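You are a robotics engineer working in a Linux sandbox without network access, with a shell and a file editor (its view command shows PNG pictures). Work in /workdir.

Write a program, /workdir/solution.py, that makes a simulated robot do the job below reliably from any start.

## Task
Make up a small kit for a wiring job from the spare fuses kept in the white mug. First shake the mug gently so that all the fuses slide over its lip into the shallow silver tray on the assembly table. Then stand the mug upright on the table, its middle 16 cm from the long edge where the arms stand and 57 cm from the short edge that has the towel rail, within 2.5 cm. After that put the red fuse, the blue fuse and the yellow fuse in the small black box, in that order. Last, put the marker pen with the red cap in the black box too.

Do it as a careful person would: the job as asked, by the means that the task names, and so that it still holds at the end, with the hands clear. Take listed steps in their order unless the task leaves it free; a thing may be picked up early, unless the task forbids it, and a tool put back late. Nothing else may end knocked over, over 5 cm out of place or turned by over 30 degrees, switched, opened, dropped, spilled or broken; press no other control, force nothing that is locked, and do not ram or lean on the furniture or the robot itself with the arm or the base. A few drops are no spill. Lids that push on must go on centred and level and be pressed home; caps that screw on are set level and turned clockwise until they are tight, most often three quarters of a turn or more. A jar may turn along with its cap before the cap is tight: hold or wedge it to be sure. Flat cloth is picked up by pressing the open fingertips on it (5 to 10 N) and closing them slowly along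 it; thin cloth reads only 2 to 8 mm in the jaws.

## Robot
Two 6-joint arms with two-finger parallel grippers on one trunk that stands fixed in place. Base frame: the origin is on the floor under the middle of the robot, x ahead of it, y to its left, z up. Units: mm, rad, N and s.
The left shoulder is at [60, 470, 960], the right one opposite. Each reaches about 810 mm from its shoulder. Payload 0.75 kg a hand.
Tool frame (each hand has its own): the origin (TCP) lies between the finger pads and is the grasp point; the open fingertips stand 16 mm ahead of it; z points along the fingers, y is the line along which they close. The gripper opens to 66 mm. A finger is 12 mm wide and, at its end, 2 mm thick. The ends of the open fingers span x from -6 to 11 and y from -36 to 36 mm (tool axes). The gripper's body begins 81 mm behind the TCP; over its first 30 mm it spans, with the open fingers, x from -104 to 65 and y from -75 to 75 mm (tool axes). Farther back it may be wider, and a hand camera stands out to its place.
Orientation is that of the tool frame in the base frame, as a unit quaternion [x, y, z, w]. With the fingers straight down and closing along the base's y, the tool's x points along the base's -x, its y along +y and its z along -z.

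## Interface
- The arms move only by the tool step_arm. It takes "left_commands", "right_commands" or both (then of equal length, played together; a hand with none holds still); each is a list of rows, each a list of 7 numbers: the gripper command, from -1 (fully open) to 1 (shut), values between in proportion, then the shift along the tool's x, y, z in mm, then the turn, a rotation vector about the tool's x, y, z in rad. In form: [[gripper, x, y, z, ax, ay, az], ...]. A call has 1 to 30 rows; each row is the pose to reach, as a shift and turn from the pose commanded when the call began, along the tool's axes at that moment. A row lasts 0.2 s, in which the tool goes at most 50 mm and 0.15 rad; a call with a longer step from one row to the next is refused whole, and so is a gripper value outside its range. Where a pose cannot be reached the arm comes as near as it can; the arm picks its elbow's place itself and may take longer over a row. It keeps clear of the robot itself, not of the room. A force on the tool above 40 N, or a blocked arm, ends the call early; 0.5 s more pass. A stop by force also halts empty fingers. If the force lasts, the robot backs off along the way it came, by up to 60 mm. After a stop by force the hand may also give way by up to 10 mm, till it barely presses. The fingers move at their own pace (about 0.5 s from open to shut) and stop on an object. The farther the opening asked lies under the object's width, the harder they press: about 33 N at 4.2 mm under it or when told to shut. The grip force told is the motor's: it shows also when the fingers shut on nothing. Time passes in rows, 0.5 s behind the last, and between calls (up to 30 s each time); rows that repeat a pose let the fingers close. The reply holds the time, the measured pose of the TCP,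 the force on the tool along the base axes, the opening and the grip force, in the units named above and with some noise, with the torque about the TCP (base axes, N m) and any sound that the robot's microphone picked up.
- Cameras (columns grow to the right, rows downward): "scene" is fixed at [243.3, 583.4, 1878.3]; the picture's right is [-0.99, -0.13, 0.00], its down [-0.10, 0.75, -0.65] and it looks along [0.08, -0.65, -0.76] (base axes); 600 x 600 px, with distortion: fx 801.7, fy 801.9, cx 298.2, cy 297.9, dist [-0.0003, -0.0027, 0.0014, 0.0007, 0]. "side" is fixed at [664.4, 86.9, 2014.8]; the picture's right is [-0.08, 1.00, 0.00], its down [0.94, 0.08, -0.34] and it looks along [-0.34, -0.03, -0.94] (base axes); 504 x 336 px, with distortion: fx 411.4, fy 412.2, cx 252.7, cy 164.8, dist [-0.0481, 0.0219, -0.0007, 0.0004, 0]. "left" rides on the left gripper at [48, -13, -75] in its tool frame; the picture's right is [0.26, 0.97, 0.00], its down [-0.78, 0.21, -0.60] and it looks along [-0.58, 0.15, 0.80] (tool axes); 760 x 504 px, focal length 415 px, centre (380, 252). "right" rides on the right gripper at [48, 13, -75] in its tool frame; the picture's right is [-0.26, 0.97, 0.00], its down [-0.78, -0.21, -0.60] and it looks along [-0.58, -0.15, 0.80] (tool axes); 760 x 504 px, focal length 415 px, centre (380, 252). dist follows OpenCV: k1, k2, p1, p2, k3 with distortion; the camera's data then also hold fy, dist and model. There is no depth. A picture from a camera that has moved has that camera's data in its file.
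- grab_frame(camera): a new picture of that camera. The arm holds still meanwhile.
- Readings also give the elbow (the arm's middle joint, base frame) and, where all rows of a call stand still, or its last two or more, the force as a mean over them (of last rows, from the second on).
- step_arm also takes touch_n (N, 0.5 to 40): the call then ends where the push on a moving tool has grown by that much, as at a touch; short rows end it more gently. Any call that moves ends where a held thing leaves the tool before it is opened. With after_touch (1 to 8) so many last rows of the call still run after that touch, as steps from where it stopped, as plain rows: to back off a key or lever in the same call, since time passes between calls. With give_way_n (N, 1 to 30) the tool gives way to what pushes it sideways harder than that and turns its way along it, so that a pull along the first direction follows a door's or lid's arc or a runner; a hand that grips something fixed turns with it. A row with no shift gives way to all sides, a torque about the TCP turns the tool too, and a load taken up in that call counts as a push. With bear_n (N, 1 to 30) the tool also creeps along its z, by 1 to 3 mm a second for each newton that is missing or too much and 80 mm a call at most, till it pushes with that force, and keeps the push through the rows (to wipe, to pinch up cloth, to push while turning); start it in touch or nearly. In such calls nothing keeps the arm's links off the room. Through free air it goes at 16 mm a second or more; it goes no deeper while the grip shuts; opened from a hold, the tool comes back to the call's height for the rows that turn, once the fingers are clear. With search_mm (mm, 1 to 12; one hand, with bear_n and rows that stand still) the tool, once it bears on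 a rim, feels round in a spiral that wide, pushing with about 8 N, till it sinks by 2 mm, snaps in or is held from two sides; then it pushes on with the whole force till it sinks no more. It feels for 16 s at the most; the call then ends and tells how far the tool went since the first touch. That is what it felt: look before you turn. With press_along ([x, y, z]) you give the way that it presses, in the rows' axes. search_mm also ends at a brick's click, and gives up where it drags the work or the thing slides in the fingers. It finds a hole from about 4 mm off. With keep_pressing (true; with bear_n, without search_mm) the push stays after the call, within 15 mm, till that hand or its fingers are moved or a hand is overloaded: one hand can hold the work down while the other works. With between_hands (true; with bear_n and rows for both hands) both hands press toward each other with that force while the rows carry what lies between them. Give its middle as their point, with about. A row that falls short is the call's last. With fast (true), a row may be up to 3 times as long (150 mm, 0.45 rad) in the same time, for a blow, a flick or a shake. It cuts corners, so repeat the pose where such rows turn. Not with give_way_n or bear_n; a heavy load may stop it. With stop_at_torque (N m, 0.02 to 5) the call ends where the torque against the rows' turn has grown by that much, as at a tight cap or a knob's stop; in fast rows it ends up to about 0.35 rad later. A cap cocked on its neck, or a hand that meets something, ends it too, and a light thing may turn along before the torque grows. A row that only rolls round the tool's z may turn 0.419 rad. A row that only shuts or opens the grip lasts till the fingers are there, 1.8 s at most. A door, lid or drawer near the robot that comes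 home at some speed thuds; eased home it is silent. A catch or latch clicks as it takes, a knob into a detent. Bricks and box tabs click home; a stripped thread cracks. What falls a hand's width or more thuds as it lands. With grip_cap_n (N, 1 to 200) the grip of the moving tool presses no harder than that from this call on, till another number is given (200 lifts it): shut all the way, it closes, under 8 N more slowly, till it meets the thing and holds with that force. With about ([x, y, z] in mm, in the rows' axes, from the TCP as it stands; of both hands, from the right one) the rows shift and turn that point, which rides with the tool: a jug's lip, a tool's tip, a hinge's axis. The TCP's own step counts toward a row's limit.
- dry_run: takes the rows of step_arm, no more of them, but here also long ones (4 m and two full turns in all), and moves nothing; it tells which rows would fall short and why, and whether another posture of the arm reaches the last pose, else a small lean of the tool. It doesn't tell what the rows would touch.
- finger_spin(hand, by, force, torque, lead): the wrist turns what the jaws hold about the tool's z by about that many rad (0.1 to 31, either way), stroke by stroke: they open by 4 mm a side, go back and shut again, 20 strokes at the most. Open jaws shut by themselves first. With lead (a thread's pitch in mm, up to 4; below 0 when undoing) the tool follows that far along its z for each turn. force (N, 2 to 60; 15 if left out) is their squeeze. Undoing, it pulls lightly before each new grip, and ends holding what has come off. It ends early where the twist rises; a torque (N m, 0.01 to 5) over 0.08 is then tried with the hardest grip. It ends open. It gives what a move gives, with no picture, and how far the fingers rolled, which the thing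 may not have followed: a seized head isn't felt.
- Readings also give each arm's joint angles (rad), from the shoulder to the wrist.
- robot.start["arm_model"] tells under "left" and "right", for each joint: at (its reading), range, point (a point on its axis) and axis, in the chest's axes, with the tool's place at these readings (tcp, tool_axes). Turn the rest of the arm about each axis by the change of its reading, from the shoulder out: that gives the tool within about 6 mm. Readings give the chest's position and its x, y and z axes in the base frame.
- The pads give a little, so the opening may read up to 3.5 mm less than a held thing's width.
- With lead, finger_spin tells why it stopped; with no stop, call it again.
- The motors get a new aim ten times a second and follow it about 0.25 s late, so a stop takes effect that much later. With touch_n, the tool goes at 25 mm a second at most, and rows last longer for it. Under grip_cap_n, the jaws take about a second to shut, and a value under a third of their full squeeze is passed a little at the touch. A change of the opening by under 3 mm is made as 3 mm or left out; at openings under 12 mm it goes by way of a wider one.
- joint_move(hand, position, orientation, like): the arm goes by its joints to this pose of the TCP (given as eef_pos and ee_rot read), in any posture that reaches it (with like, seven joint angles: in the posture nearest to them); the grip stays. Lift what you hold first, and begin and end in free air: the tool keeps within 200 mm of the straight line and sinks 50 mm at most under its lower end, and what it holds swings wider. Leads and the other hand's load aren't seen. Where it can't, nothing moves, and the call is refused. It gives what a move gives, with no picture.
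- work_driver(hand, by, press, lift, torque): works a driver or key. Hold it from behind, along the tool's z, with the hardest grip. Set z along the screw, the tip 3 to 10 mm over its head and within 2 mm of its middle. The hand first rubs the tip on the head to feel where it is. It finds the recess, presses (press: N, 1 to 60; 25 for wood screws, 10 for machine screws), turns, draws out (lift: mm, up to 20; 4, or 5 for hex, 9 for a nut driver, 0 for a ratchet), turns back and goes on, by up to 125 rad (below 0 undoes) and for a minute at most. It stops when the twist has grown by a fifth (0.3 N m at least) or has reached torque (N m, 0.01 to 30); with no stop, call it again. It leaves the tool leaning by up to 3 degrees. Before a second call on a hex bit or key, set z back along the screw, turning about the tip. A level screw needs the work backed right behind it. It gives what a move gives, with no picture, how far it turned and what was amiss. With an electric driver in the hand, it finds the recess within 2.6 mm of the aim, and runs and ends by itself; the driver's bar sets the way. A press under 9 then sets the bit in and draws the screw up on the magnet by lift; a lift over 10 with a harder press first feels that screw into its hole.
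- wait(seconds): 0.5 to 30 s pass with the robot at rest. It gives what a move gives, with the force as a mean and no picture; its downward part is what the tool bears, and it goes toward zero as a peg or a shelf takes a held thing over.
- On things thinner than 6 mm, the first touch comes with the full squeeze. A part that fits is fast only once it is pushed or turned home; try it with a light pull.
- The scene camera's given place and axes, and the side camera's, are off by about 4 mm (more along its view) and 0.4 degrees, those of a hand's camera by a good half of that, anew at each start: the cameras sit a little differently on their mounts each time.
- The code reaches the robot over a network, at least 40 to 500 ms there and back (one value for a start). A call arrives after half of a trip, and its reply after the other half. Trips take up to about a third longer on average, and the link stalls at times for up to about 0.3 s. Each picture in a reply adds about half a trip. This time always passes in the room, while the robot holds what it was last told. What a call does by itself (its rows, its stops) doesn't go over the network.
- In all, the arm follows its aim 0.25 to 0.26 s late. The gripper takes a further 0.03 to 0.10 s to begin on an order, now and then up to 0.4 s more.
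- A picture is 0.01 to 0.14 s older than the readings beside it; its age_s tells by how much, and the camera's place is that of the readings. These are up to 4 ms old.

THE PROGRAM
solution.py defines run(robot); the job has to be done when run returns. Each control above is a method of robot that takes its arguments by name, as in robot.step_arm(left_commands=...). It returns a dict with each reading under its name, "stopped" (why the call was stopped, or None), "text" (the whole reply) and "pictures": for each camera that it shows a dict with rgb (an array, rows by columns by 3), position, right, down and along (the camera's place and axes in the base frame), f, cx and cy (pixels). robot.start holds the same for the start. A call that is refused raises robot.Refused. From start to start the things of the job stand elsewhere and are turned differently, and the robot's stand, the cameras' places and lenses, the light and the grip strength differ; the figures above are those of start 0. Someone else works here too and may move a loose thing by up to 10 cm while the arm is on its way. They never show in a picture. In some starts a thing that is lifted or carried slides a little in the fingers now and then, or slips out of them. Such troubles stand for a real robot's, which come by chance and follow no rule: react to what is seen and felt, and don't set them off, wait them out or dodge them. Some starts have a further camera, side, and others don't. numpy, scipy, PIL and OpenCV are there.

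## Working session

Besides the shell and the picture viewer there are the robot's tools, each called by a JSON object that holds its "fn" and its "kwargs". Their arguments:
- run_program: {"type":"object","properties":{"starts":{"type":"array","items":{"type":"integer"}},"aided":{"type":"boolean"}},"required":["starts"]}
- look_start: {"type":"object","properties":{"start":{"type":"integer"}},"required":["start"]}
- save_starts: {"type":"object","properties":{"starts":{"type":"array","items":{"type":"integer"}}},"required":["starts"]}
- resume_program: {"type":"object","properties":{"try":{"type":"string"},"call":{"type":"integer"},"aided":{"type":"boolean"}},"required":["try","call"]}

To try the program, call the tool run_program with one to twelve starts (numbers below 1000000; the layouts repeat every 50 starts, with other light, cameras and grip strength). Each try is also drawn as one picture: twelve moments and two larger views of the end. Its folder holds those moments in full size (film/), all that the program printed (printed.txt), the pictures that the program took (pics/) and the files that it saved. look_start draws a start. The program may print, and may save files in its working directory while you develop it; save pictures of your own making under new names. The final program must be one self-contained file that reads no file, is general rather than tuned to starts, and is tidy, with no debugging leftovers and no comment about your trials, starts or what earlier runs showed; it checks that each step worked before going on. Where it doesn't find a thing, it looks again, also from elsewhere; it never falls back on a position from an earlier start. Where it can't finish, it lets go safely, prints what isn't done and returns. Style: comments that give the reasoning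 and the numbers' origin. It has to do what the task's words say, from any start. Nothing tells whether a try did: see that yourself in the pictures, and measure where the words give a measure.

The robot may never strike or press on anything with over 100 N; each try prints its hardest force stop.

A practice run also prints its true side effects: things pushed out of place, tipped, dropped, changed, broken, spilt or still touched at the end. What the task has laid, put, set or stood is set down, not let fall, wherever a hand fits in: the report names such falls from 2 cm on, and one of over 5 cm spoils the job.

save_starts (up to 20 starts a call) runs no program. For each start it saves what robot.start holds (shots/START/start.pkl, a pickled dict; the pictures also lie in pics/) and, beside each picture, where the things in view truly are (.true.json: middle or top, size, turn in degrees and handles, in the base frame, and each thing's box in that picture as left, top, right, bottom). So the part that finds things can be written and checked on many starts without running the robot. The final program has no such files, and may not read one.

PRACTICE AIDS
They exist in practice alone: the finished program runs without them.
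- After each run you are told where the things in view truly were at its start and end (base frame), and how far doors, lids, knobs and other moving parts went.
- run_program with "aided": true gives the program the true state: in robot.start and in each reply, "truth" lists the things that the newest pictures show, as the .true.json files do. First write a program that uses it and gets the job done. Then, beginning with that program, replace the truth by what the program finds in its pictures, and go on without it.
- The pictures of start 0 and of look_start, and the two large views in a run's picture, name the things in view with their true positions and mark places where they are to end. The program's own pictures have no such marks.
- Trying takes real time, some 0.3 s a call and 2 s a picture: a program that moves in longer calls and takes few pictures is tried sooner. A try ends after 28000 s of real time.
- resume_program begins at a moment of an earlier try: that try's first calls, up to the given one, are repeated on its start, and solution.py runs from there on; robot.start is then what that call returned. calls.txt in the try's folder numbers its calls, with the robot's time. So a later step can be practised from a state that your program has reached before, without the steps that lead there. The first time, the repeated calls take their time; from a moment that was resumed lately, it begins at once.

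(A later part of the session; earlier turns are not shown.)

```bash
cd /workdir && ls -la . src dev runs | head -100 && wc -l src/*.py && cat src/00_head.py src/10_geometry.py
```

```text
.:
total 108
drwxr-xr-x  9 agent agent  4096 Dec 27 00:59 .
drwxr-xr-x 22 root  root   4096 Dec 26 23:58 ..
drwxr-xr-x  2 agent agent  4096 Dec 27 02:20 dev
drwxr-xr-x  2 agent agent  4096 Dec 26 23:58 pics
drwxr-xr-x 21 agent agent  4096 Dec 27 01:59 runs
drwxr-xr-x 52 agent agent  4096 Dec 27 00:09 shots
-rw-r--r--  1 agent agent 73507 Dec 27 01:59 solution.py
drwxr-xr-x  2 agent agent  4096 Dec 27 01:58 src
drwxr-xr-x  3 agent agent  4096 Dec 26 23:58 start0
drwxr-xr-x  2 agent agent  4096 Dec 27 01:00 v

dev:
total 184
drwxr-xr-x 2 agent agent  4096 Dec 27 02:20 .
drwxr-xr-x 9 agent agent  4096 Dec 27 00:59 ..
-rw-r--r-- 1 agent agent 13176 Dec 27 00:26 aided.py
-rw-r--r-- 1 agent agent 14036 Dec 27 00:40 aided2.py
-rw-r--r-- 1 agent agent  5642 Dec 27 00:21 base.py
-rwxr-xr-x 1 agent agent   210 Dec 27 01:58 build.sh
-rw-r--r-- 1 agent agent   619 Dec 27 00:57 data.py
-rw-r--r-- 1 agent agent  1766 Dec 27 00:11 e1.py
-rw-r--r-- 1 agent agent  1460 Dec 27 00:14 e2.py
-rw-r--r-- 1 agent agent  1233 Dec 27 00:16 e3.py
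-rw-r--r-- 1 agent agent  1903 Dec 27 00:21 e4.py
-rw-r--r-- 1 agent agent  1038 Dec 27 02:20 fm.py
-rw-r--r-- 1 agent agent   649 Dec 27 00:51 lag.py
-rwxr-xr-x 1 agent agent    57 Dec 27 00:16 last.sh
-rwxr-xr-x 1 agent agent   278 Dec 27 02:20 lg.sh
-rw-r--r-- 1 agent agent  2484 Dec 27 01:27 lib.py
-rw-r--r-- 1 agent agent   830 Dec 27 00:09 mont.py
-rw-r--r-- 1 agent agent   450 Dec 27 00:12 mp.py
-rw-r--r-- 1 agent agent  1933 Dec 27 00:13 ov.py
-rw-r--r-- 1 agent agent   754 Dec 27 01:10 show.py
-rw-r--r-- 1 agent agent  7713 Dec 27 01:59 spy.py
-rw-r--r-- 1 agent agent   552 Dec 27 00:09 summ.py
-rw-r--r-- 1 agent agent   606 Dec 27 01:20 t_corner.py
-rw-r--r-- 1 agent agent  1616 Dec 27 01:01 t_dims.py
-rw-r--r-- 1 agent agent   715 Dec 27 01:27 t_edge.py
-rw-r--r-- 1 agent agent   515 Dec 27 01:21 t_edge2.py
-rw-r--r-- 1 agent agent  1689 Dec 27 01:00 t_finger.py
-rw-r--r-- 1 agent agent  1511 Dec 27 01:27 t_fuse.py
-rw-r--r-- 1 agent agent   890 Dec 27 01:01 t_hand.py
-rw-r--r-- 1 agent agent  2220 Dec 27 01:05 t_handle.py
-rw-r--r-- 1 agent agent  2449 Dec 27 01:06 t_handle2.py
-rw-r--r-- 1 agent agent   405 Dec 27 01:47 t_lay.py
-rw-r--r-- 1 agent agent  1288 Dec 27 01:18 t_mug.py
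-rw-r--r-- 1 agent agent  1468 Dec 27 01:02 t_mugs.py
-rw-r--r-- 1 agent agent  1054 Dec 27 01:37 t_pen.py
-rw-r--r-- 1 agent agent  1720 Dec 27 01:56 t_plan.py
-rw-r--r-- 1 agent agent   971 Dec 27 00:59 t_scene.py
-rw-r--r-- 1 agent agent   483 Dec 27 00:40 tr.py

runs:
total 84
drwxr-xr-x 21 agent agent 4096 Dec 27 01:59 .
drwxr-xr-x  9 agent agent 4096 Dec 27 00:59 ..
drwxr-xr-x  3 agent agent 4096 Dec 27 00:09 004_start3
drwxr-xr-x  4 agent agent 4096 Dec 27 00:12 005_start3
drwxr-xr-x  4 agent agent 4096 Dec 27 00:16 006_start3
drwxr-xr-x  4 agent agent 4096 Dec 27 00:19 007_start3
drwxr-xr-x  4 agent agent 4096 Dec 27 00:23 008_start3
drwxr-xr-x  4 agent agent 4096 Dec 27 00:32 009_start3
drwxr-xr-x  4 agent agent 4096 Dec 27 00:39 010_start3
drwxr-xr-x  4 agent agent 4096 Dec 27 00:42 011_start0
drwxr-xr-x  4 agent agent 4096 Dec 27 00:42 011_start1
drwxr-xr-x  4 agent agent 4096 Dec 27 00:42 011_start17
drwxr-xr-x  4 agent agent 4096 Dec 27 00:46 011_start2
drwxr-xr-x  4 agent agent 4096 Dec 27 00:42 011_start34
drwxr-xr-x  4 agent agent 4096 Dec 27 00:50 011_start4
drwxr-xr-x  4 agent agent 4096 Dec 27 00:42 011_start5
drwxr-xr-x  4 agent agent 4096 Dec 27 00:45 011_start6
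drwxr-xr-x  4 agent agent 4096 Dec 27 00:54 012_start2
drwxr-xr-x  4 agent agent 4096 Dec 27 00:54 012_start6
drwxr-xr-x  4 agent agent 4096 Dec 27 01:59 013_start2
drwxr-xr-x  4 agent agent 4096 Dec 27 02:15 014_start2

src:
total 92
drwxr-xr-x 2 agent agent  4096 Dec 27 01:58 .
drwxr-xr-x 9 agent agent  4096 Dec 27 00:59 ..
-rw-r--r-- 1 agent agent   937 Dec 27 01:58 00_head.py
-rw-r--r-- 1 agent agent  2723 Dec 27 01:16 10_geometry.py
-rw-r--r-- 1 agent agent 16767 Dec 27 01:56 20_vision.py
-rw-r--r-- 1 agent agent  5075 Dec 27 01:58 30_model.py
-rw-r--r-- 1 agent agent  9286 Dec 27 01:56 40_arm.py
-rw-r--r-- 1 agent agent  9481 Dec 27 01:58 50_plans.py
-rw-r--r-- 1 agent agent 21525 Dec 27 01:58 60_job.py
   18 src/00_head.py
   76 src/10_geometry.py
  291 src/20_vision.py
  105 src/30_model.py
  166 src/40_arm.py
  149 src/50_plans.py
  422 src/60_job.py
 1227 total
"""Makes up a fuse kit: pours the fuses from the mug into the tray, stands the mug at its place,
and puts the red, the blue and the yellow fuse and then the marker pen into the black box.

Things are found by matching their outlines in the pictures: roughly with the fixed cameras, and
exactly with the camera of the hand that is about to touch them. A hand's readings are some
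millimetres and degrees off, but its camera is off with it, so every last approach is steered by
that camera. Poses and paths are chosen against a simple model of the hand and of the things.

Units are mm, rad and N, in the base frame. A pose is a pair of a place and a matrix whose columns
are the axes. The sizes of the things and of the fingers were measured in calibrated pictures.
"""
from collections import namedtuple
from functools import partial
from itertools import chain

import cv2
import numpy as np
from scipy.spatial.transform import Rotation

# ---------------------------------------------------------------------------------- geometry

UP = np.array([0.0, 0.0, 1.0])
DEGREE = np.pi / 180
RANDOM = np.random.default_rng(0)

TABLE = 920.0                                 # height of the table's top
TRAY_SIZE = np.array([160.0, 110.0, 30.0])
BOX_SIZE = np.array([130.0, 120.0, 55.0])
WALL, FLOOR = 3.5, 4.0                        # thickness, in both the tray and the box
MUG_RADIUS, MUG_HEIGHT = 39.0, 95.0
PEN_SIZE = np.array([135.0, 18.0, 18.0])
FUSE_BODY = np.array([29.0, 20.0, 8.0])       # the two blades stand out along its +y
BLADE = 12.0
# Centre line of the mug's handle, which defines the mug's +x.
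HANDLE = np.array([(r, 0, z) for r, z in (
    (40, 79.5), (48, 80.3), (56, 78), (63.3, 73.3), (68.7, 66.6), (71.7, 58.5), (72, 50),
    (69.6, 42), (65.6, 35.2), (61, 29), (55.5, 23.2), (48.6, 18), (40, 14.5))])


def rot(vector):
    """Rotation matrices of rotation vectors."""
    return Rotation.from_rotvec(vector).as_matrix()


def rotvec(matrix):
    return Rotation.from_matrix(matrix).as_rotvec()


def flat(angle):
    """The level unit vector with this heading."""
    return np.array([np.cos(angle), np.sin(angle), 0.0])


def heading_of(vector):
    return np.arctan2(vector[..., 1], vector[..., 0])


def length(vector):
    return np.linalg.norm(vector, axis=-1)


def ramp(value, low, high):
    """0 at `low`, 1 at `high`, and constant beyond."""
    return np.clip((value - low) / (high - low), 0, 1)


def wrap(angle, period=2 * np.pi):
    return (angle + period / 2) % period - period / 2


def grid(*axes):
    """All combinations of the values, one to a row."""
    return np.stack(np.meshgrid(*axes, indexing="ij"), -1).reshape(-1, len(axes)).astype(float)


def turned(axes, vectors):
    """Each vector turned by its own matrix."""
    return (axes @ np.asarray(vectors, float)[..., None])[..., 0]


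def tool_axes(heading, pitch):
    """A tool that points along `heading`, `pitch` under the horizon, and closes level."""
    return rot(np.multiply.outer(heading, UP)) @ rot(np.multiply.outer(np.pi / 2 + pitch, [0, 1, 0]))


def finger_corners(opening, depths=(0, 42, 58, 72)):
    """Corners of the wedge-shaped fingers at these depths from the tip: [finger, depth, corner, xyz]."""
    sections = []
    for depth in depths:
        back, front = -2.5 - 0.19 * depth, np.interp(depth, (0, 42, 58, 72), (8.9, 17.7, 31, 33))
        inner, outer = 0.04 * depth, 1.2 + 0.37 * min(depth, 64)
        sections.append([[x, opening / 2 + y, 16 - depth]
                         for x, y in ((back, inner), (front, inner), (front, outer), (back, outer))])
    return np.array([sections, sections]) * [[[[1, -1, 1]]], [[[1, 1, 1]]]]
```

```bash
cd /workdir && cat src/20_vision.py
```

```text
# ------------------------------------------------------------------------- matching outlines

# What a mark on a shape asks of its pixel: an edge, or a colour. A negative kind asks for its absence.
EDGE, DARK, WHITE, WARM, RED, BLUE, YELLOW = range(7)
FUSES = {"red fuse": RED, "blue fuse": BLUE, "yellow fuse": YELLOW}    # in the task's order
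LOOSE = (*FUSES, "pen")                       # these may lie any way; the rest stand upright
BINS = 12                                     # edge directions are told apart in steps of 15 degrees
NEUTRAL = 0.4                                 # a hidden mark counts as much as one on clutter


class Fit(namedtuple("Fit", "place heading tilt quality seen score", defaults=(0 * UP, 0, 0, 0))):
    """A shape found in a view, with how well the marks in view fit (0 to 1), their share of all
    marks, and both as one score. The tilt (a rotation vector) is a fuse's or the pen's own; for a
    thing that stands on the table it is the camera's error."""

    @property
    def axes(self):
        return rot(self.tilt) @ rot(self.heading * UP)


def line(points, spacing=8.0, radius=0.0, facing=(0, 0, 0), kind=EDGE, weight=1.0):
    """Marks along a polyline, as rows of point, tangent, facing, radius, kind and weight."""
    points = np.array(points, float)
    steps = length(np.diff(points, axis=0))
    ends = np.r_[0, np.cumsum(steps)]
    count = max(1, round(ends[-1] / spacing))
    marks = []
    for along in (np.arange(count) + 0.5) * ends[-1] / count:
        i = np.searchsorted(ends, along) - 1
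        tangent = (points[i + 1] - points[i]) / steps[i]
        marks.append([*(points[i] + tangent * (along - ends[i])), *tangent, *facing, radius, kind, weight])
    return np.array(marks)


def tube(points, radius, spacing=8.0, **more):
    """Both outlines of a round bar."""
    return np.vstack([line(points, spacing, side * radius, **more) for side in (-1, 1)])


def ring(radius, height, count=24, outward=False, **more):
    """A level circle; one that faces outward shows on its near side only."""
    marks = line([radius * flat(a) + height * UP for a in np.linspace(0, 2 * np.pi, 5 * count + 1)],
                 2 * np.pi * radius / count, **more)
    marks[:, 6:8] = outward * marks[:, :2]
    return marks


def open_box(size):
    """Rim, foot and floor edges of a tray; the lower ones show from one side only."""
    marks = []
    for quarter in range(4):
        out, along = flat(quarter * np.pi / 2), flat((quarter + 1) * np.pi / 2)
        half = (abs(along) @ size / 2 - WALL) * along
        for inset, height, facing, weight in ((0, size[2], 0, 1), (WALL, size[2], 0, 1),
                                              (0, 0, 1, 0.5), (WALL, FLOOR, -1, 0.5)):
            middle = (abs(out) @ size / 2 - inset) * out + height * UP
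            marks.append(line([middle - half, middle + half], 14, facing=facing * out, weight=weight))
    return np.vstack(marks)


def fuse_shape(colour):
    """A chamfered slab shows the outline of a round bar laid along its rim, as long as its +z faces
    the camera. Only its border is coloured for sure: one face carries a white label."""
    x, y, _ = FUSE_BODY / 2 - 4.2
    rim = [(x, y, 0), (x, -y, 0), (-x, -y, 0), (-x, y, 0), (x, y, 0)]
    blades = [line([(x, 11, 0), (x, 10 + BLADE, 0), (x + 7.5, 10 + BLADE, 0), (x + 7.5, 11, 0)], 3, weight=0.5)
              for x in (-11.5, 4)]
    return np.vstack([line(rim, 2.5, 4.2), line(rim, 2.5, 3, kind=colour), line(rim, 2.5, 5.7, kind=-colour), *blades])


def pen_shape():
    """From its +x end: the red cap, a black band, the white barrel and a short red plug."""
    bands = [line([(x, radius * np.sin(a), radius * np.cos(a)) for a in np.linspace(-1, 1, 7)], 4)
             for x, radius in ((67, 7.5), (21, 9), (17.5, 8.5), (-60, 8.3), (-67, 7))]
    return np.vstack([*bands, tube([(22, 0, 0), (64, 0, 0)], 9, 6), tube([(-60, 0, 0), (18, 0, 0)], 8.3, weight=0.7),
                      line([(25, 0, 8), (63, 0, 8)], kind=RED, weight=3),
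                      tube([(26, 0, 0), (64, 0, 0)], 15, 20, kind=-RED),
                      line([(-64, 0, 7), (-63, 0, 7)], kind=RED, weight=2),
                      line([(-54, 0, 8), (14, 0, 8)], 12, kind=WHITE, weight=1.5)])


SHAPES = {
    **{name: fuse_shape(colour) for name, colour in FUSES.items()},
    "tray": open_box(TRAY_SIZE),
    "box": np.vstack([open_box(BOX_SIZE), ring(45, 50, 12, kind=DARK, weight=2)]),
    "mug": np.vstack([ring(39.5, 95), ring(35.3, 94.5, weight=0.5), ring(38, 2, outward=True),
                      tube([(0, 0, 5), (0, 0, 85)], MUG_RADIUS, 7), tube(HANDLE, 4.5, 6),
                      line(HANDLE, kind=WHITE), ring(37, 94, 12, kind=WHITE, weight=2)]),
    "pen": pen_shape(),
    # The table lies toward +x of its long edge and toward -y of the short edge with the towel rail.
    # Its top is warmer in colour than the floor.
    "edge": line([(0, -500, 0), (0, 500, 0)]),
    "corner": np.vstack([line([(0, -200, 0), (0, 0, 0), (200, 0, 0)], 5),
                         line([(15, -200, 0), (15, -15, 0), (100, -15, 0)], 10, kind=WARM),
                         line([(-30, -200, 0), (-30, 15, 0), (25, 15, 0)], 10, kind=-WARM)]),
}


class View:
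    """A picture with its camera, prepared for matching shapes against it."""

    def __init__(self, picture, hand=None):
        """`hand` is the TCP, the axes and the opening of the hand that carries the camera."""
        self.rgb = np.ascontiguousarray(picture["rgb"])
        self.eye = np.array(picture["position"], float)
        self.axes = np.array([picture["right"], picture["down"], picture["along"]], float)
        self.focal = np.array([picture["f"], picture.get("fy", picture["f"])], np.float32)
        self.middle = np.array([picture["cx"], picture["cy"]], np.float32)
        if "dist" in picture:
            lens = np.vstack([np.c_[np.diag(self.focal), self.middle], UP])
            self.rgb = cv2.undistort(self.rgb, lens, np.array(picture["dist"], float))
        self.open = np.zeros(self.rgb.shape[:2], np.uint8)
        self.open[2:-2, 2:-2] = 1
        self.on_hand, self.pivot = bool(hand), hand[0] if hand else self.eye
        for finger in finger_corners(hand[2]) if hand else ():
            for i in range(3):
                self.cover(self.pivot + finger[i:i + 2].reshape(-1, 3) @ hand[1].T)
        # In logarithms, contrasts and colours don't depend on the brightness; 12 keeps grain down.
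        self.logs = np.log(cv2.GaussianBlur(self.rgb.astype(np.float32), (0, 0), 0.8) + 12)
        self.gaps = self.edge_gaps()
        red, green, blue = np.moveaxis(self.logs, 2, 0)
        light = np.exp(self.logs.mean(axis=2)) - 12
        self.colours = np.array([
            0 * light, ramp(light, 95, 55), ramp(light, 100, 160) * ramp(np.ptp(self.logs, axis=2), 0.45, 0.25),
            ramp(red - blue, -0.25, 0.5), ramp(red - green - abs(green - blue), 0.2, 0.65),
            ramp(blue - red, 0.15, 0.55), ramp(green - blue, 0.35, 0.8)])

    def pixels(self, points):
        seen = (points - self.eye) @ self.axes.T
        return seen[..., :2] / np.maximum(seen[..., 2:], 1) * self.focal + self.middle

    def on_level(self, pixels, height):
        """The points at this height that show at these pixels."""
        rays = np.c_[(pixels - self.middle) / self.focal, np.ones(len(pixels))] @ self.axes
        return self.eye + rays * (height - self.eye[2]) / np.minimum(rays[:, 2:], -1e-3)

    def level(self, tilt):
        """Takes a tilt error that a fit has shown out of the camera's pose."""
        self.eye, self.axes = self.pivot + rot(-tilt) @ (self.eye - self.pivot), self.axes @ rot(tilt)

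    def cover(self, points, margin=5):
        """Marks the outline of these points as hidden."""
        hull = cv2.convexHull(np.clip(self.pixels(points), -8000, 8000).astype(np.int32))
        cv2.fillConvexPoly(self.open, hull, 0)
        cv2.polylines(self.open, [hull], True, 0, 2 * margin)

    def edge_gaps(self):
        """For each direction, every pixel's distance to the nearest edge that runs that way."""
        slopes = [cv2.Sobel(self.logs, cv2.CV_32F, *order) for order in ((1, 0), (0, 1))]
        strength = np.hypot(*slopes)
        best = strength.argmax(axis=2)[..., None]
        dx, dy = ((1000 * np.take_along_axis(slope, best, 2)[..., 0]).astype(np.int16) for slope in slopes)
        level = 1000 * max(0.12, 2.5 * np.median(strength.max(axis=2)))    # well over the grain
        edges = (cv2.Canny(dx, dy, 0.6 * level, level, L2gradient=True) > 0) & (self.open > 0)
        direction = np.arctan2(dx, -dy) * BINS / np.pi
        others = (~edges | (abs(wrap(direction - k, BINS)) > 1) for k in range(BINS))
        return np.array([cv2.distanceTransform(other.astype(np.uint8), cv2.DIST_L2, 3) for other in others])

    def match(self, marks, places, axes, slack):
        """For each pose, how well the marks fit to within `slack` mm, and the share of them in view."""
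        marks = marks.astype(np.float32)
        axes = (self.axes @ axes).astype(np.float32)
        at, tangent, facing = (np.moveaxis(axes @ marks[:, i:i + 3].T, 1, 0) for i in (0, 3, 6))
        at = at + ((places - self.eye) @ self.axes.T).T[..., None].astype(np.float32)
        seen = (facing * at).sum(axis=0) <= 0
        radius, kind, weight = marks[:, 9], marks[:, 10].astype(int), marks[:, 11] / marks[:, 11].sum()
        if radius.any():    # move such marks from the bar's axis to where the line of sight grazes it
            side = np.cross(tangent, at, axis=0)
            square = (side * side).sum(axis=0) + 1
            at = (at + np.cross(tangent, side, axis=0) * radius ** 2 / square
                  + side * radius * np.sqrt(np.maximum(1 - radius ** 2 / square, 0.1) / square))
        depth = np.maximum(at[2], 1)
        x, y = at[0] / depth, at[1] / depth
        rows, columns = self.open.shape
        u = np.clip(x * self.focal[0] + self.middle[0], 0, columns - 1).astype(int)
        v = np.clip(y * self.focal[1] + self.middle[1], 0, rows - 1).astype(int)
        seen &= (self.open[v, u] > 0) & (depth > 1)
        direction = np.arctan2(tangent[1] - y * tangent[2], tangent[0] - x * tangent[2])
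        gap = self.gaps[np.rint(direction * BINS / np.pi).astype(int) % BINS, v, u]
        fit = np.where(kind == EDGE, 1 / (1 + (gap / (0.7 + slack * self.focal[0] / depth)) ** 2),
                       abs(self.colours[abs(kind), v, u] - (kind < 0)))
        return np.where(seen, fit, NEUTRAL) @ weight, seen @ weight


def climb(score, start, spread, slacks, count=400):
    """Cross-entropy search for the best score near `start`; `spread` holds the first steps as rows."""
    best = start
    for slack in slacks:
        tries = np.vstack([best, start + RANDOM.normal(size=(count, len(spread))) @ spread])
        elite = tries[np.argsort(-score(tries, slack))[:count // 6]]
        best, spread = elite[0], (elite - start) / np.sqrt(len(elite))
        start = elite.mean(axis=0)
    return best


def refine(view, name, guess, shift=10.0, turn=6 * DEGREE, lift=5.0, tilt=2.5 * DEGREE, rough=False):
    """Fits a shape near `guess`, which may be off by about the amounts given.

    A hand's camera is truly tilted about the TCP, which makes standing things seem to lean. That
    tilt is fitted along, and the place returned is where the TCP must read to be at the thing.
    Fuses and the pen may truly lean. A `rough` guess comes from a search: it is only climbed from,
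    and counts as more likely to lie flat than to lean as guessed.
    """
    marks, loose, free = SHAPES[name], name in LOOSE, float(view.on_hand)
    pivot, likely_tilt = guess.place if loose else view.pivot, 0 * UP if rough else guess.tilt
    start = np.r_[pivot + rot(guess.tilt) @ (guess.place - pivot), guess.heading, guess.tilt[:2]]
    scales = np.array([shift, shift, free * lift, turn, free * tilt, free * tilt])
    spread = np.vstack([np.diag(np.minimum(scales * [1, 1, 1, 1, 1.5, 1.5], [3, 3, 2, 0.15, 0.25, 0.25])),
                        np.r_[free * 0.025 * (guess.place - view.eye), 0, 0, 0]])

    def unpack(tries):
        tilts = tries[:, 4:] @ np.eye(2, 3)
        places = tries[:, :3] if loose else pivot + turned(rot(-tilts), tries[:, :3] - pivot)
        return places, tilts, rot(tilts) @ rot(tries[:, 3:4] * UP)

    def score(tries, slack):
        places, tilts, axes = unpack(tries)
        errors = np.c_[(places - guess.place) / [shift, shift, lift], (tries[:, 3] - guess.heading) / turn,
                       length(tilts - likely_tilt) / tilt]
        return view.match(marks, tries[:, :3], axes, slack)[0] - 0.012 * np.log1p(errors ** 2 / 2).sum(axis=1)

    tries = start[None] if rough else start + RANDOM.normal(size=(2000, 6)) * scales
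    slacks = np.geomspace(3, 0.5, 16 if free else 8) * (0.5 if name in FUSES else 1)
    tops = np.array([climb(score, one, spread, slacks) for one in tries[np.argsort(-score(tries, slacks[0]))[:4]]])
    best = tops[[score(tops, 2 * slacks[-1]).argmax()]]
    places, tilts, axes = unpack(best)
    (fit,), (seen,) = view.match(marks, best[:, :3], axes, 2 * slacks[-1])
    quality = NEUTRAL + (fit - NEUTRAL) / max(seen, 0.1)
    return Fit(places[0], best[0, 3], tilts[0], quality, seen, score(best, 2 * slacks[-1])[0])


def search(view, name, places, headings, tilts=((0, 0),), slack=5.0, keep=5, **doubts):
    """Tries a shape at all these places, headings and tilts, and refines the best few."""
    a, b, c = grid(*(range(len(part)) for part in (places, headings, tilts))).astype(int).T
    tries = np.c_[np.array(places)[a], np.array(headings)[b], np.array(tilts)[c], 0 * a]
    for step, share in ((5 if len(tries) > 8000 else 1, 0.08), (1, 0.3)):
        scores = [view.match(SHAPES[name][::step], part[:, :3], rot(part[:, 4:]) @ rot(part[:, 3:4] * UP), slack)[0]
                  for part in np.array_split(tries, len(tries) // 2000 + 1)]
        tries = tries[np.argsort(-np.concatenate(scores))[:max(200, int(share * len(tries)))]]
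    fits = []
    while len(tries) and len(fits) < keep:
        guess = Fit(tries[0, :3], tries[0, 3], tries[0, 4:])
        fits.append(refine(view, name, guess, 30, 30 * DEGREE, rough=True, **doubts))
        apart = tries - tries[0]
        tries = tries[(length(apart[:, :2]) > 14) | (abs(wrap(apart[:, 3])) > 0.3) | (length(apart[:, 4:]) > 0.3)]
    return max(fits, key=lambda fit: fit.score)


def find_fuse(view, name, floor, inside):
    """The fuse of this colour on a floor at this height, among the points that `inside` accepts."""
    rows, columns = view.open.shape
    pixels = grid(range(0, columns, 3), range(0, rows, 3)).astype(int)
    points = view.on_level(pixels, floor + FUSE_BODY[2] / 2)
    colour = (view.colours[FUSES[name]] * view.open)[pixels[:, 1], pixels[:, 0]] * inside(points)
    strongest = np.argsort(-colour)[:600]
    points, colour = points[strongest], np.maximum(colour[strongest] - 0.4, 0)
    if colour.sum() < 1:
        return None
    near = length(points[:, None] - points) < 20
    middle = np.average(points, axis=0, weights=colour * near[(near @ colour).argmax()])
    tilts = [lean * flat(way)[:2] for lean in (0.6, 1.3) for way in np.arange(6) * np.pi / 3]
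    return search(view, name, middle + grid(range(-8, 9, 4), range(-8, 9, 4), [0]), np.arange(18) * 20 * DEGREE,
                  [(0, 0), *tilts], slack=1.5, keep=8, lift=3.0, tilt=6 * DEGREE)


def find_long_edge(view):
    """The table's near edge. The stand has edges along it, but no straight metre lies farther out."""
    tries = grid(np.arange(150, 520, 2), [0], [TABLE], np.arange(-10, 10, 0.25) * DEGREE)
    fit, seen = view.match(SHAPES["edge"], tries[:, :3], rot(tries[:, 3:] * UP), 1.5)
    quality = NEUTRAL + (fit - NEUTRAL) / np.maximum(seen, 0.4)
    quality *= abs(tries[:, 3] - tries[quality.argmax(), 3]) < 0.8 * DEGREE    # they are all parallel
    outermost = tries[quality > 0.72 * quality.max(), 0].max()
    best = np.argmax(quality * (tries[:, 0] > outermost - 12))
    return Fit(tries[best, :3], tries[best, 3], quality=quality[best])


def mount_error(picture, tcp, axes, opening):
    """How far the fingers show from where they should (tool axes), and the score of that fit."""
    marks = []
    for tip, root in finger_corners(opening)[:, :2]:
        marks += [line([tip[0], tip[1]], 2), line([tip[0], root[0]], 4), line([tip[2], root[2]], 4)]
    view, marks = View(picture), np.vstack(marks)

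    def score(shifts, slack):
        fit = view.match(marks, tcp + shifts @ axes.T, np.tile(axes, (len(shifts), 1, 1)), slack)[0]
        return fit - 0.001 * length(shifts) ** 2

    shift = climb(score, np.zeros(3), 2.5 * np.eye(3), np.geomspace(2, 0.2, 10))
    return shift, score(shift[None], 0.3)[0]
```

```bash
cd /workdir && cat src/30_model.py src/40_arm.py
```

```text
# ------------------------------------------------------------- what the hand must keep clear of

# A box with its upright edges rounded by `radius`. Coming nearer than `margin` costs, and a touch
# costs `weight`. Throughout the planning, a cost of 1 is a blemish and one of 10 is a real risk.
Solid = namedtuple("Solid", "middle half margin weight radius axes", defaults=(0, np.eye(3)))


def walls(size):
    """The four walls of a tray, thickened outward so that no finger slips through unnoticed."""
    outs = [flat(quarter * np.pi / 2) for quarter in range(4)]
    return [Solid(out * (size / 2 - WALL + 4) + size / 2 * UP, np.where(abs(out) > 0.5, 4, size / 2), 5, 10)
            for out in outs]


SIZES = {"tray": TRAY_SIZE, "box": BOX_SIZE}
PARTS = {
    **{name: [Solid(0 * UP, FUSE_BODY / 2 - 0.5, 3, 5), Solid((0, 16, 0), (11.5, BLADE / 2, 1), 2, 2)]
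       for name in FUSES},
    "tray": walls(TRAY_SIZE),
    "box": walls(BOX_SIZE),
    "mug": [Solid(UP * MUG_HEIGHT / 2, UP * MUG_HEIGHT / 2, 18, 30, MUG_RADIUS), Solid((58, 0, 48), (19, 7, 37), 18, 30)],
    "pen": [Solid(0 * UP, PEN_SIZE / 2, 8, 8)],
    # The table, a little sunk since fingertips may touch it, and the other tools and parts, which
    # stand from 290 mm behind its edge on and are up to 150 mm tall.
    "edge": [Solid((0, 0, -110), (2000, 2000, 100), 5, 20), Solid((590, 0, 50), (300, 2000, 100), 10, 4)],
}


def pose_of(name, fit):
    """The pose that a fit stands for. The round pen's roll about its own axis means nothing."""
    if name == "pen":
        along = fit.axes[:, 0]
        return fit.place, rot(heading_of(along) * UP) @ rot([0, -np.arcsin(along[2]), 0])
    return fit.place, fit.axes if name in FUSES else rot(fit.heading * UP)


def apparent_pose(tcp, fit):
    """A standing thing's pose with the lean that the hand's tilt error lends it."""
    return tcp + rot(fit.tilt) @ (fit.place - tcp), fit.axes


def fit_of(place, axes):
    tilt = np.cross(UP, axes[:, 2])
    tilt *= np.arctan2(length(tilt), axes[2, 2]) / (length(tilt) + 1e-9)
    return Fit(place, heading_of(rot(-tilt) @ axes[:, 0]), tilt)


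def is_inside(name, fit, points, margin=0.0):
    """Which points lie over the floor of the tray or the box."""
    return (abs((points - fit.place) @ rot(fit.heading * UP)) < SIZES[name] / 2 - WALL + margin)[..., :2].all(axis=-1)


def hide_walls(view, name, fit):
    """Covers those walls of the tray or the box that stand between the camera and its floor."""
    size = SIZES[name]
    for quarter in range(4):
        out, along = flat(quarter * np.pi / 2), flat((quarter + 1) * np.pi / 2)
        corners = grid(abs(out) @ size / 2 - [0, WALL], np.array([-1, 1]) * (abs(along) @ size / 2), (0, size[2]))
        frame = rot(fit.heading * UP) @ np.c_[out, along, UP]
        if (view.eye - fit.place) @ frame[:, 0] > corners[:, 0].min():
            view.cover(fit.place + corners @ frame.T, 3)


def outline(name):
    """Points on the surface of a thing that can be held, in its own frame."""
    if name == "mug":
        return np.array([MUG_RADIUS * flat(a) + z * UP for a in np.arange(12) * np.pi / 6 for z in (0, 48, 95)])
    if name == "pen":
        return np.array([(x, 8.5 * np.sin(a), 8.5 * np.cos(a)) for x in (-67, -25, 25, 67) for a in np.arange(6) * np.pi / 3])
    return np.vstack([grid((-1, 1), (-1, 1), (-1, 1)) * FUSE_BODY / 2, grid((-11.5, 11.5), [10 + BLADE], [0])])


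def hand_points(opening):
    """Points on the fingers, their rail, the two camera housings and the wrist (tool frame)."""
    return np.vstack([finger_corners(opening, (0, 5, 10, 16, 23, 31, 42, 58, 72)).reshape(-1, 3),
                      grid((-30, 33), (-75, -38, 0, 38, 75), (-72, -105)), grid((-104, -70), (-25, 25), (-88, -130)),
                      grid([65], (-25, 0, 25), (-75, -100)), grid((-35, 35), (-35, 35), (-150, -200))])


def hand_solids(place, axes):
    """A hand as something for the other one to keep well away from."""
    return [Solid(place + axes @ middle, half, 45, 30, 0, axes)
            for middle, half in (((0, 0, -28), (25, 50, 44)), ((-20, 0, -140), (85, 75, 68)))]


def solids_of(name, place, axes):
    return [part._replace(middle=place + axes @ part.middle, axes=axes) for part in PARTS[name]]


def gap(solid, points):
    """Distance of points from a solid, negative inside."""
    x, y, z = np.moveaxis(abs((points - np.float32(solid.middle)) @ np.float32(solid.axes)) - np.float32(solid.half), -1, 0)
    across = np.hypot(np.maximum(x, 0), np.maximum(y, 0)) + np.minimum(np.maximum(x, y), 0) - solid.radius
    return np.hypot(np.maximum(across, 0), np.maximum(z, 0)) + np.minimum(np.maximum(across, z), 0)


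def crowding(solids, points, places, axes, room=0.0):
    """Cost of having these points at each pose; `room` widens all margins."""
    points = np.float32(places[:, None] + points @ np.swapaxes(axes, -1, -2))
    cost = np.zeros(len(places))
    for solid in solids:
        cost += solid.weight * np.maximum(1 - gap(solid, points).min(axis=1) / (solid.margin + room), 0) ** 2
    return cost


# ---------------------------------------------------------------------------------- the arms

UPPER_ARM, FOREARM, HAND = 305.9, 300.0, 200.0    # shoulder to elbow to wrist to TCP, from arm_model
OPEN = 66.0


class Setback(Exception):
    """A step went wrong in a way that another go may mend."""


def strain(joints):
    """Cost of postures. The hard limits lie a little inside the joints' ranges, clear of the straight
    wrist, and clear of the straight elbow, where friction reads as a large force."""
    _, shoulder, elbow, roll, wrist, spin = np.moveaxis(joints, -1, 0)
    cost = 0
    for angle, easy, hard in ((elbow, 0.8, 0.4), (elbow, 2.2, 2.6), (shoulder, -0.4, -0.8), (shoulder, 1.15, 1.3),
                              (abs(roll), 1.6, 2.7), (wrist, 0.6, 0.3), (wrist, 2.0, 2.16), (abs(spin), 2.2, 2.95)):
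        share = np.maximum((angle - easy) / (hard - easy), 0)
        cost = cost + 3 * np.minimum(share, 1) ** 2 + 100 * (share > 1) * share
    return cost


class Arm:
    """One arm with its gripper and camera."""

    def __init__(self, robot, side):
        self.robot, self.side = robot, side
        self.shoulder = np.add(robot.start["chest position"], [60, 470 if side == "left" else -470, 0])
        self.read(robot.start)
        self.aim, self.opening, self.force = self.at, OPEN, 200
        self.way_out = None                  # where to withdraw to while the fingers are among things
        # Each joint comes to rest off its aim by its friction and by the arm's weight: the usual
        # amounts after moving down (first row) and up (second row), refined as the arm works.
        self.trail = np.array([[3, 27, 10, 7, 7, 3], [-5, -4, -10, 1, -4, -5]]) / 1000
        self.held, self.grip = None, None    # the name of what is held and its pose in the tool frame
        picture = robot.start["pictures"][side]
        self.eye = self.axes.T @ (picture["position"] - self.place)
        self.eye_axes = np.array([picture["right"], picture["down"], picture["along"]]) @ self.axes
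        self.mount_errors = []

    def read(self, reply):
        self.place = np.array(reply[self.side + "_eef_pos"], float)
        self.axes = Rotation.from_quat(reply[self.side + "_ee_rot"]).as_matrix()
        self.width = reply[self.side + "_width"]
        self.at = self.joints(self.place, self.axes)

    def joints(self, places, axes):
        """Waist, shoulder, elbow, forearm roll, wrist pitch and tool roll for poses, elbow up."""
        wrist = places - HAND * axes[..., 2] - self.shoulder
        cosine = (length(wrist) ** 2 - UPPER_ARM ** 2 - FOREARM ** 2) / (2 * UPPER_ARM * FOREARM)
        waist, elbow = heading_of(wrist), np.arccos(np.clip(cosine, -1, 1))
        shoulder = (np.arctan2(length(wrist[..., :2]), wrist[..., 2])
                    - np.arctan2(FOREARM * np.sin(elbow), UPPER_ARM + FOREARM * np.cos(elbow)))
        rest = np.swapaxes(tool_axes(waist, shoulder + elbow - np.pi / 2), -1, -2) @ axes
        return np.stack([waist, shoulder, elbow, heading_of(rest[..., 2]), np.arccos(np.clip(rest[..., 2, 2], -1, 1)),
                         np.arctan2(rest[..., 2, 1], -rest[..., 2, 0])], axis=-1)

    def poses(self, joints):
        waist, shoulder, elbow, roll, wrist, spin = np.moveaxis(joints, -1, 0)
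        upper, fore = (tool_axes(waist, angle - np.pi / 2) for angle in (shoulder, shoulder + elbow))
        axes = fore @ tool_axes(roll, wrist - np.pi / 2) @ rot(np.multiply.outer(spin, UP))
        return self.shoulder + UPPER_ARM * upper[..., 2] + FOREARM * fore[..., 2] + HAND * axes[..., 2], axes

    def load_points(self):
        return self.grip[0] + outline(self.held) @ self.grip[1].T if self.held else np.zeros((0, 3))

    def points(self):
        """The hand as it is now, with what it holds (tool frame)."""
        return np.vstack([hand_points(self.width), self.load_points()])

    def load_pose(self):
        return self.place + self.axes @ self.grip[0], self.axes @ self.grip[1]

    def take_on(self, name, place, axes):
        """Notes that the thing at this pose now moves with the hand."""
        self.held, self.grip = name, ((place - self.place) @ self.axes, self.axes.T @ axes)

    def holding_at(self, places, axes):
        """Tool poses that bring the held thing to these poses."""
        axes = axes @ self.grip[1].T
        return places - turned(axes, self.grip[0]), axes

    def send(self, aims, wobble=0 * UP, **options):
        """Plays these joint aims as rows, every other one shifted by `wobble` either way."""
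        for first in range(0, len(aims), 30):
            part = aims[first:first + 30]
            (origin, frame), (places, axes) = self.poses(self.aim), self.poses(part)
            places[:-1] += np.outer((-1) ** np.arange(len(part) - 1), wobble)
            rows = np.c_[np.full(len(part), 1 - 2 * self.opening / OPEN), (places - origin) @ frame, rotvec(frame.T @ axes)]
            reply = self.robot.step_arm(**{self.side + "_commands": rows.tolist()}, **options)
            self.read(reply)
            self.aim = part[-1]
            # A stop leaves the aim where the arm is; so does a row that falls short, without a word.
            if reply["stopped"] or length(self.place - places[-1]) > 55:
                self.aim = self.at
                raise Setback(f"the {self.side} arm was stopped: {reply['stopped'] or 'out of reach'}")

    def follow(self, path, pace, learn=False, **options):
        """Runs through joint angles at `pace` mm a row, aiming past each by what its joint will trail."""
        aims, wanted, push, way = [self.aim], self.at, self.aim - self.at, np.full(6, -1)
        for joints in path:
            moves = abs(joints - wanted) > 0.002    # about 1 mm at the tool
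            way = np.where(moves, joints > wanted, way)
            push = np.where(moves, -self.trail[way, range(6)], push)
            wanted = np.where(moves, joints, wanted)
            aims.append(wanted + push)
        places, axes = self.poses(np.array(aims))
        turns = length(rotvec(np.swapaxes(axes[:-1], 1, 2) @ axes[1:]))
        rows = np.r_[0, np.cumsum(np.maximum(length(np.diff(places, axis=0)) / pace, turns / min(pace / 120, 0.13)) + 1e-6)]
        steps = np.linspace(0, rows[-1], int(rows[-1]) + 2)[1:]
        self.send(np.array([[np.interp(step, rows, column) for column in np.transpose(aims)]
                            for step in [*steps, steps[-1]]]), **options)
        for joint in np.flatnonzero(way >= 0) if learn else ():
            self.trail[way[joint], joint] += np.clip((self.at - self.aim)[joint] - self.trail[way[joint], joint], -0.008, 0.008)

    def line(self, place, axes, pace=12.0, **options):
        """Goes straight to a pose, as far as that can be reached."""
        turn = rotvec(self.axes.T @ axes)
        shares = np.linspace(0, 1, int(max(length(place - self.place) / 3, length(turn) / 0.03)) + 2)[1:, None]
        path = self.joints(self.place + shares * (place - self.place), self.axes @ rot(shares * turn))
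        if path[:, 2].min() < min(0.3, self.at[2] - 0.05):
            raise Setback(f"the {self.side} arm can't reach that far")
        self.follow(path, pace, **options)

    def settle(self, place, axes, within=1.5):
        """Brings the tool's reading onto a pose in free air."""
        for _ in range(5):
            if length(place - self.place) < within and length(rotvec(self.axes.T @ axes)) < within * DEGREE:
                return
            self.line(place, axes, 8, learn=True)

    def press(self, place, axes):
        """Advances to a pose until something is in the way, and returns how far short it stayed.

        The force reading is mostly friction, so a touch is told by the tool staying behind. The arm
        gives by 1 to 2 N a mm, and stages of 10 mm keep a touch under about 20 N.
        """
        start, distance = self.place, length(place - self.place)
        way = (place - start) / distance
        for left in np.linspace(distance, 0, int(distance / 10) + 2)[1:]:
            self.line(place - left * way, axes, 4)
            if (place - self.place) @ way > left + 3:    # friction may do that once, but not twice
                before = self.place
                self.line(self.place + 3 * way, axes, 4)
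                if (self.place - before) @ way < 1:
                    break
        return (place - self.place) @ way

    def withdraw(self):
        way_out, self.way_out = self.way_out, None
        if way_out:
            self.line(*way_out, 8)

    def set_opening(self, opening, force=200, rows=4):
        self.opening, self.force = min(opening, OPEN), force
        self.send(np.tile(self.aim, (rows, 1)), grip_cap_n=force)

    def look(self):
        """A new view from the hand's camera. The open fingers in it show how the camera is mounted."""
        picture = self.robot.grab_frame(camera=self.side)["pictures"][self.side]
        if self.width > 40 and not self.held and len(self.mount_errors) < 4:
            self.mount_errors.append(mount_error(picture, self.place, self.axes, self.width))
        error = max(self.mount_errors, key=lambda found: found[1], default=[0 * UP])[0]
        return View({**picture, "position": picture["position"] - self.axes @ error}, (self.place, self.axes, self.width))
```

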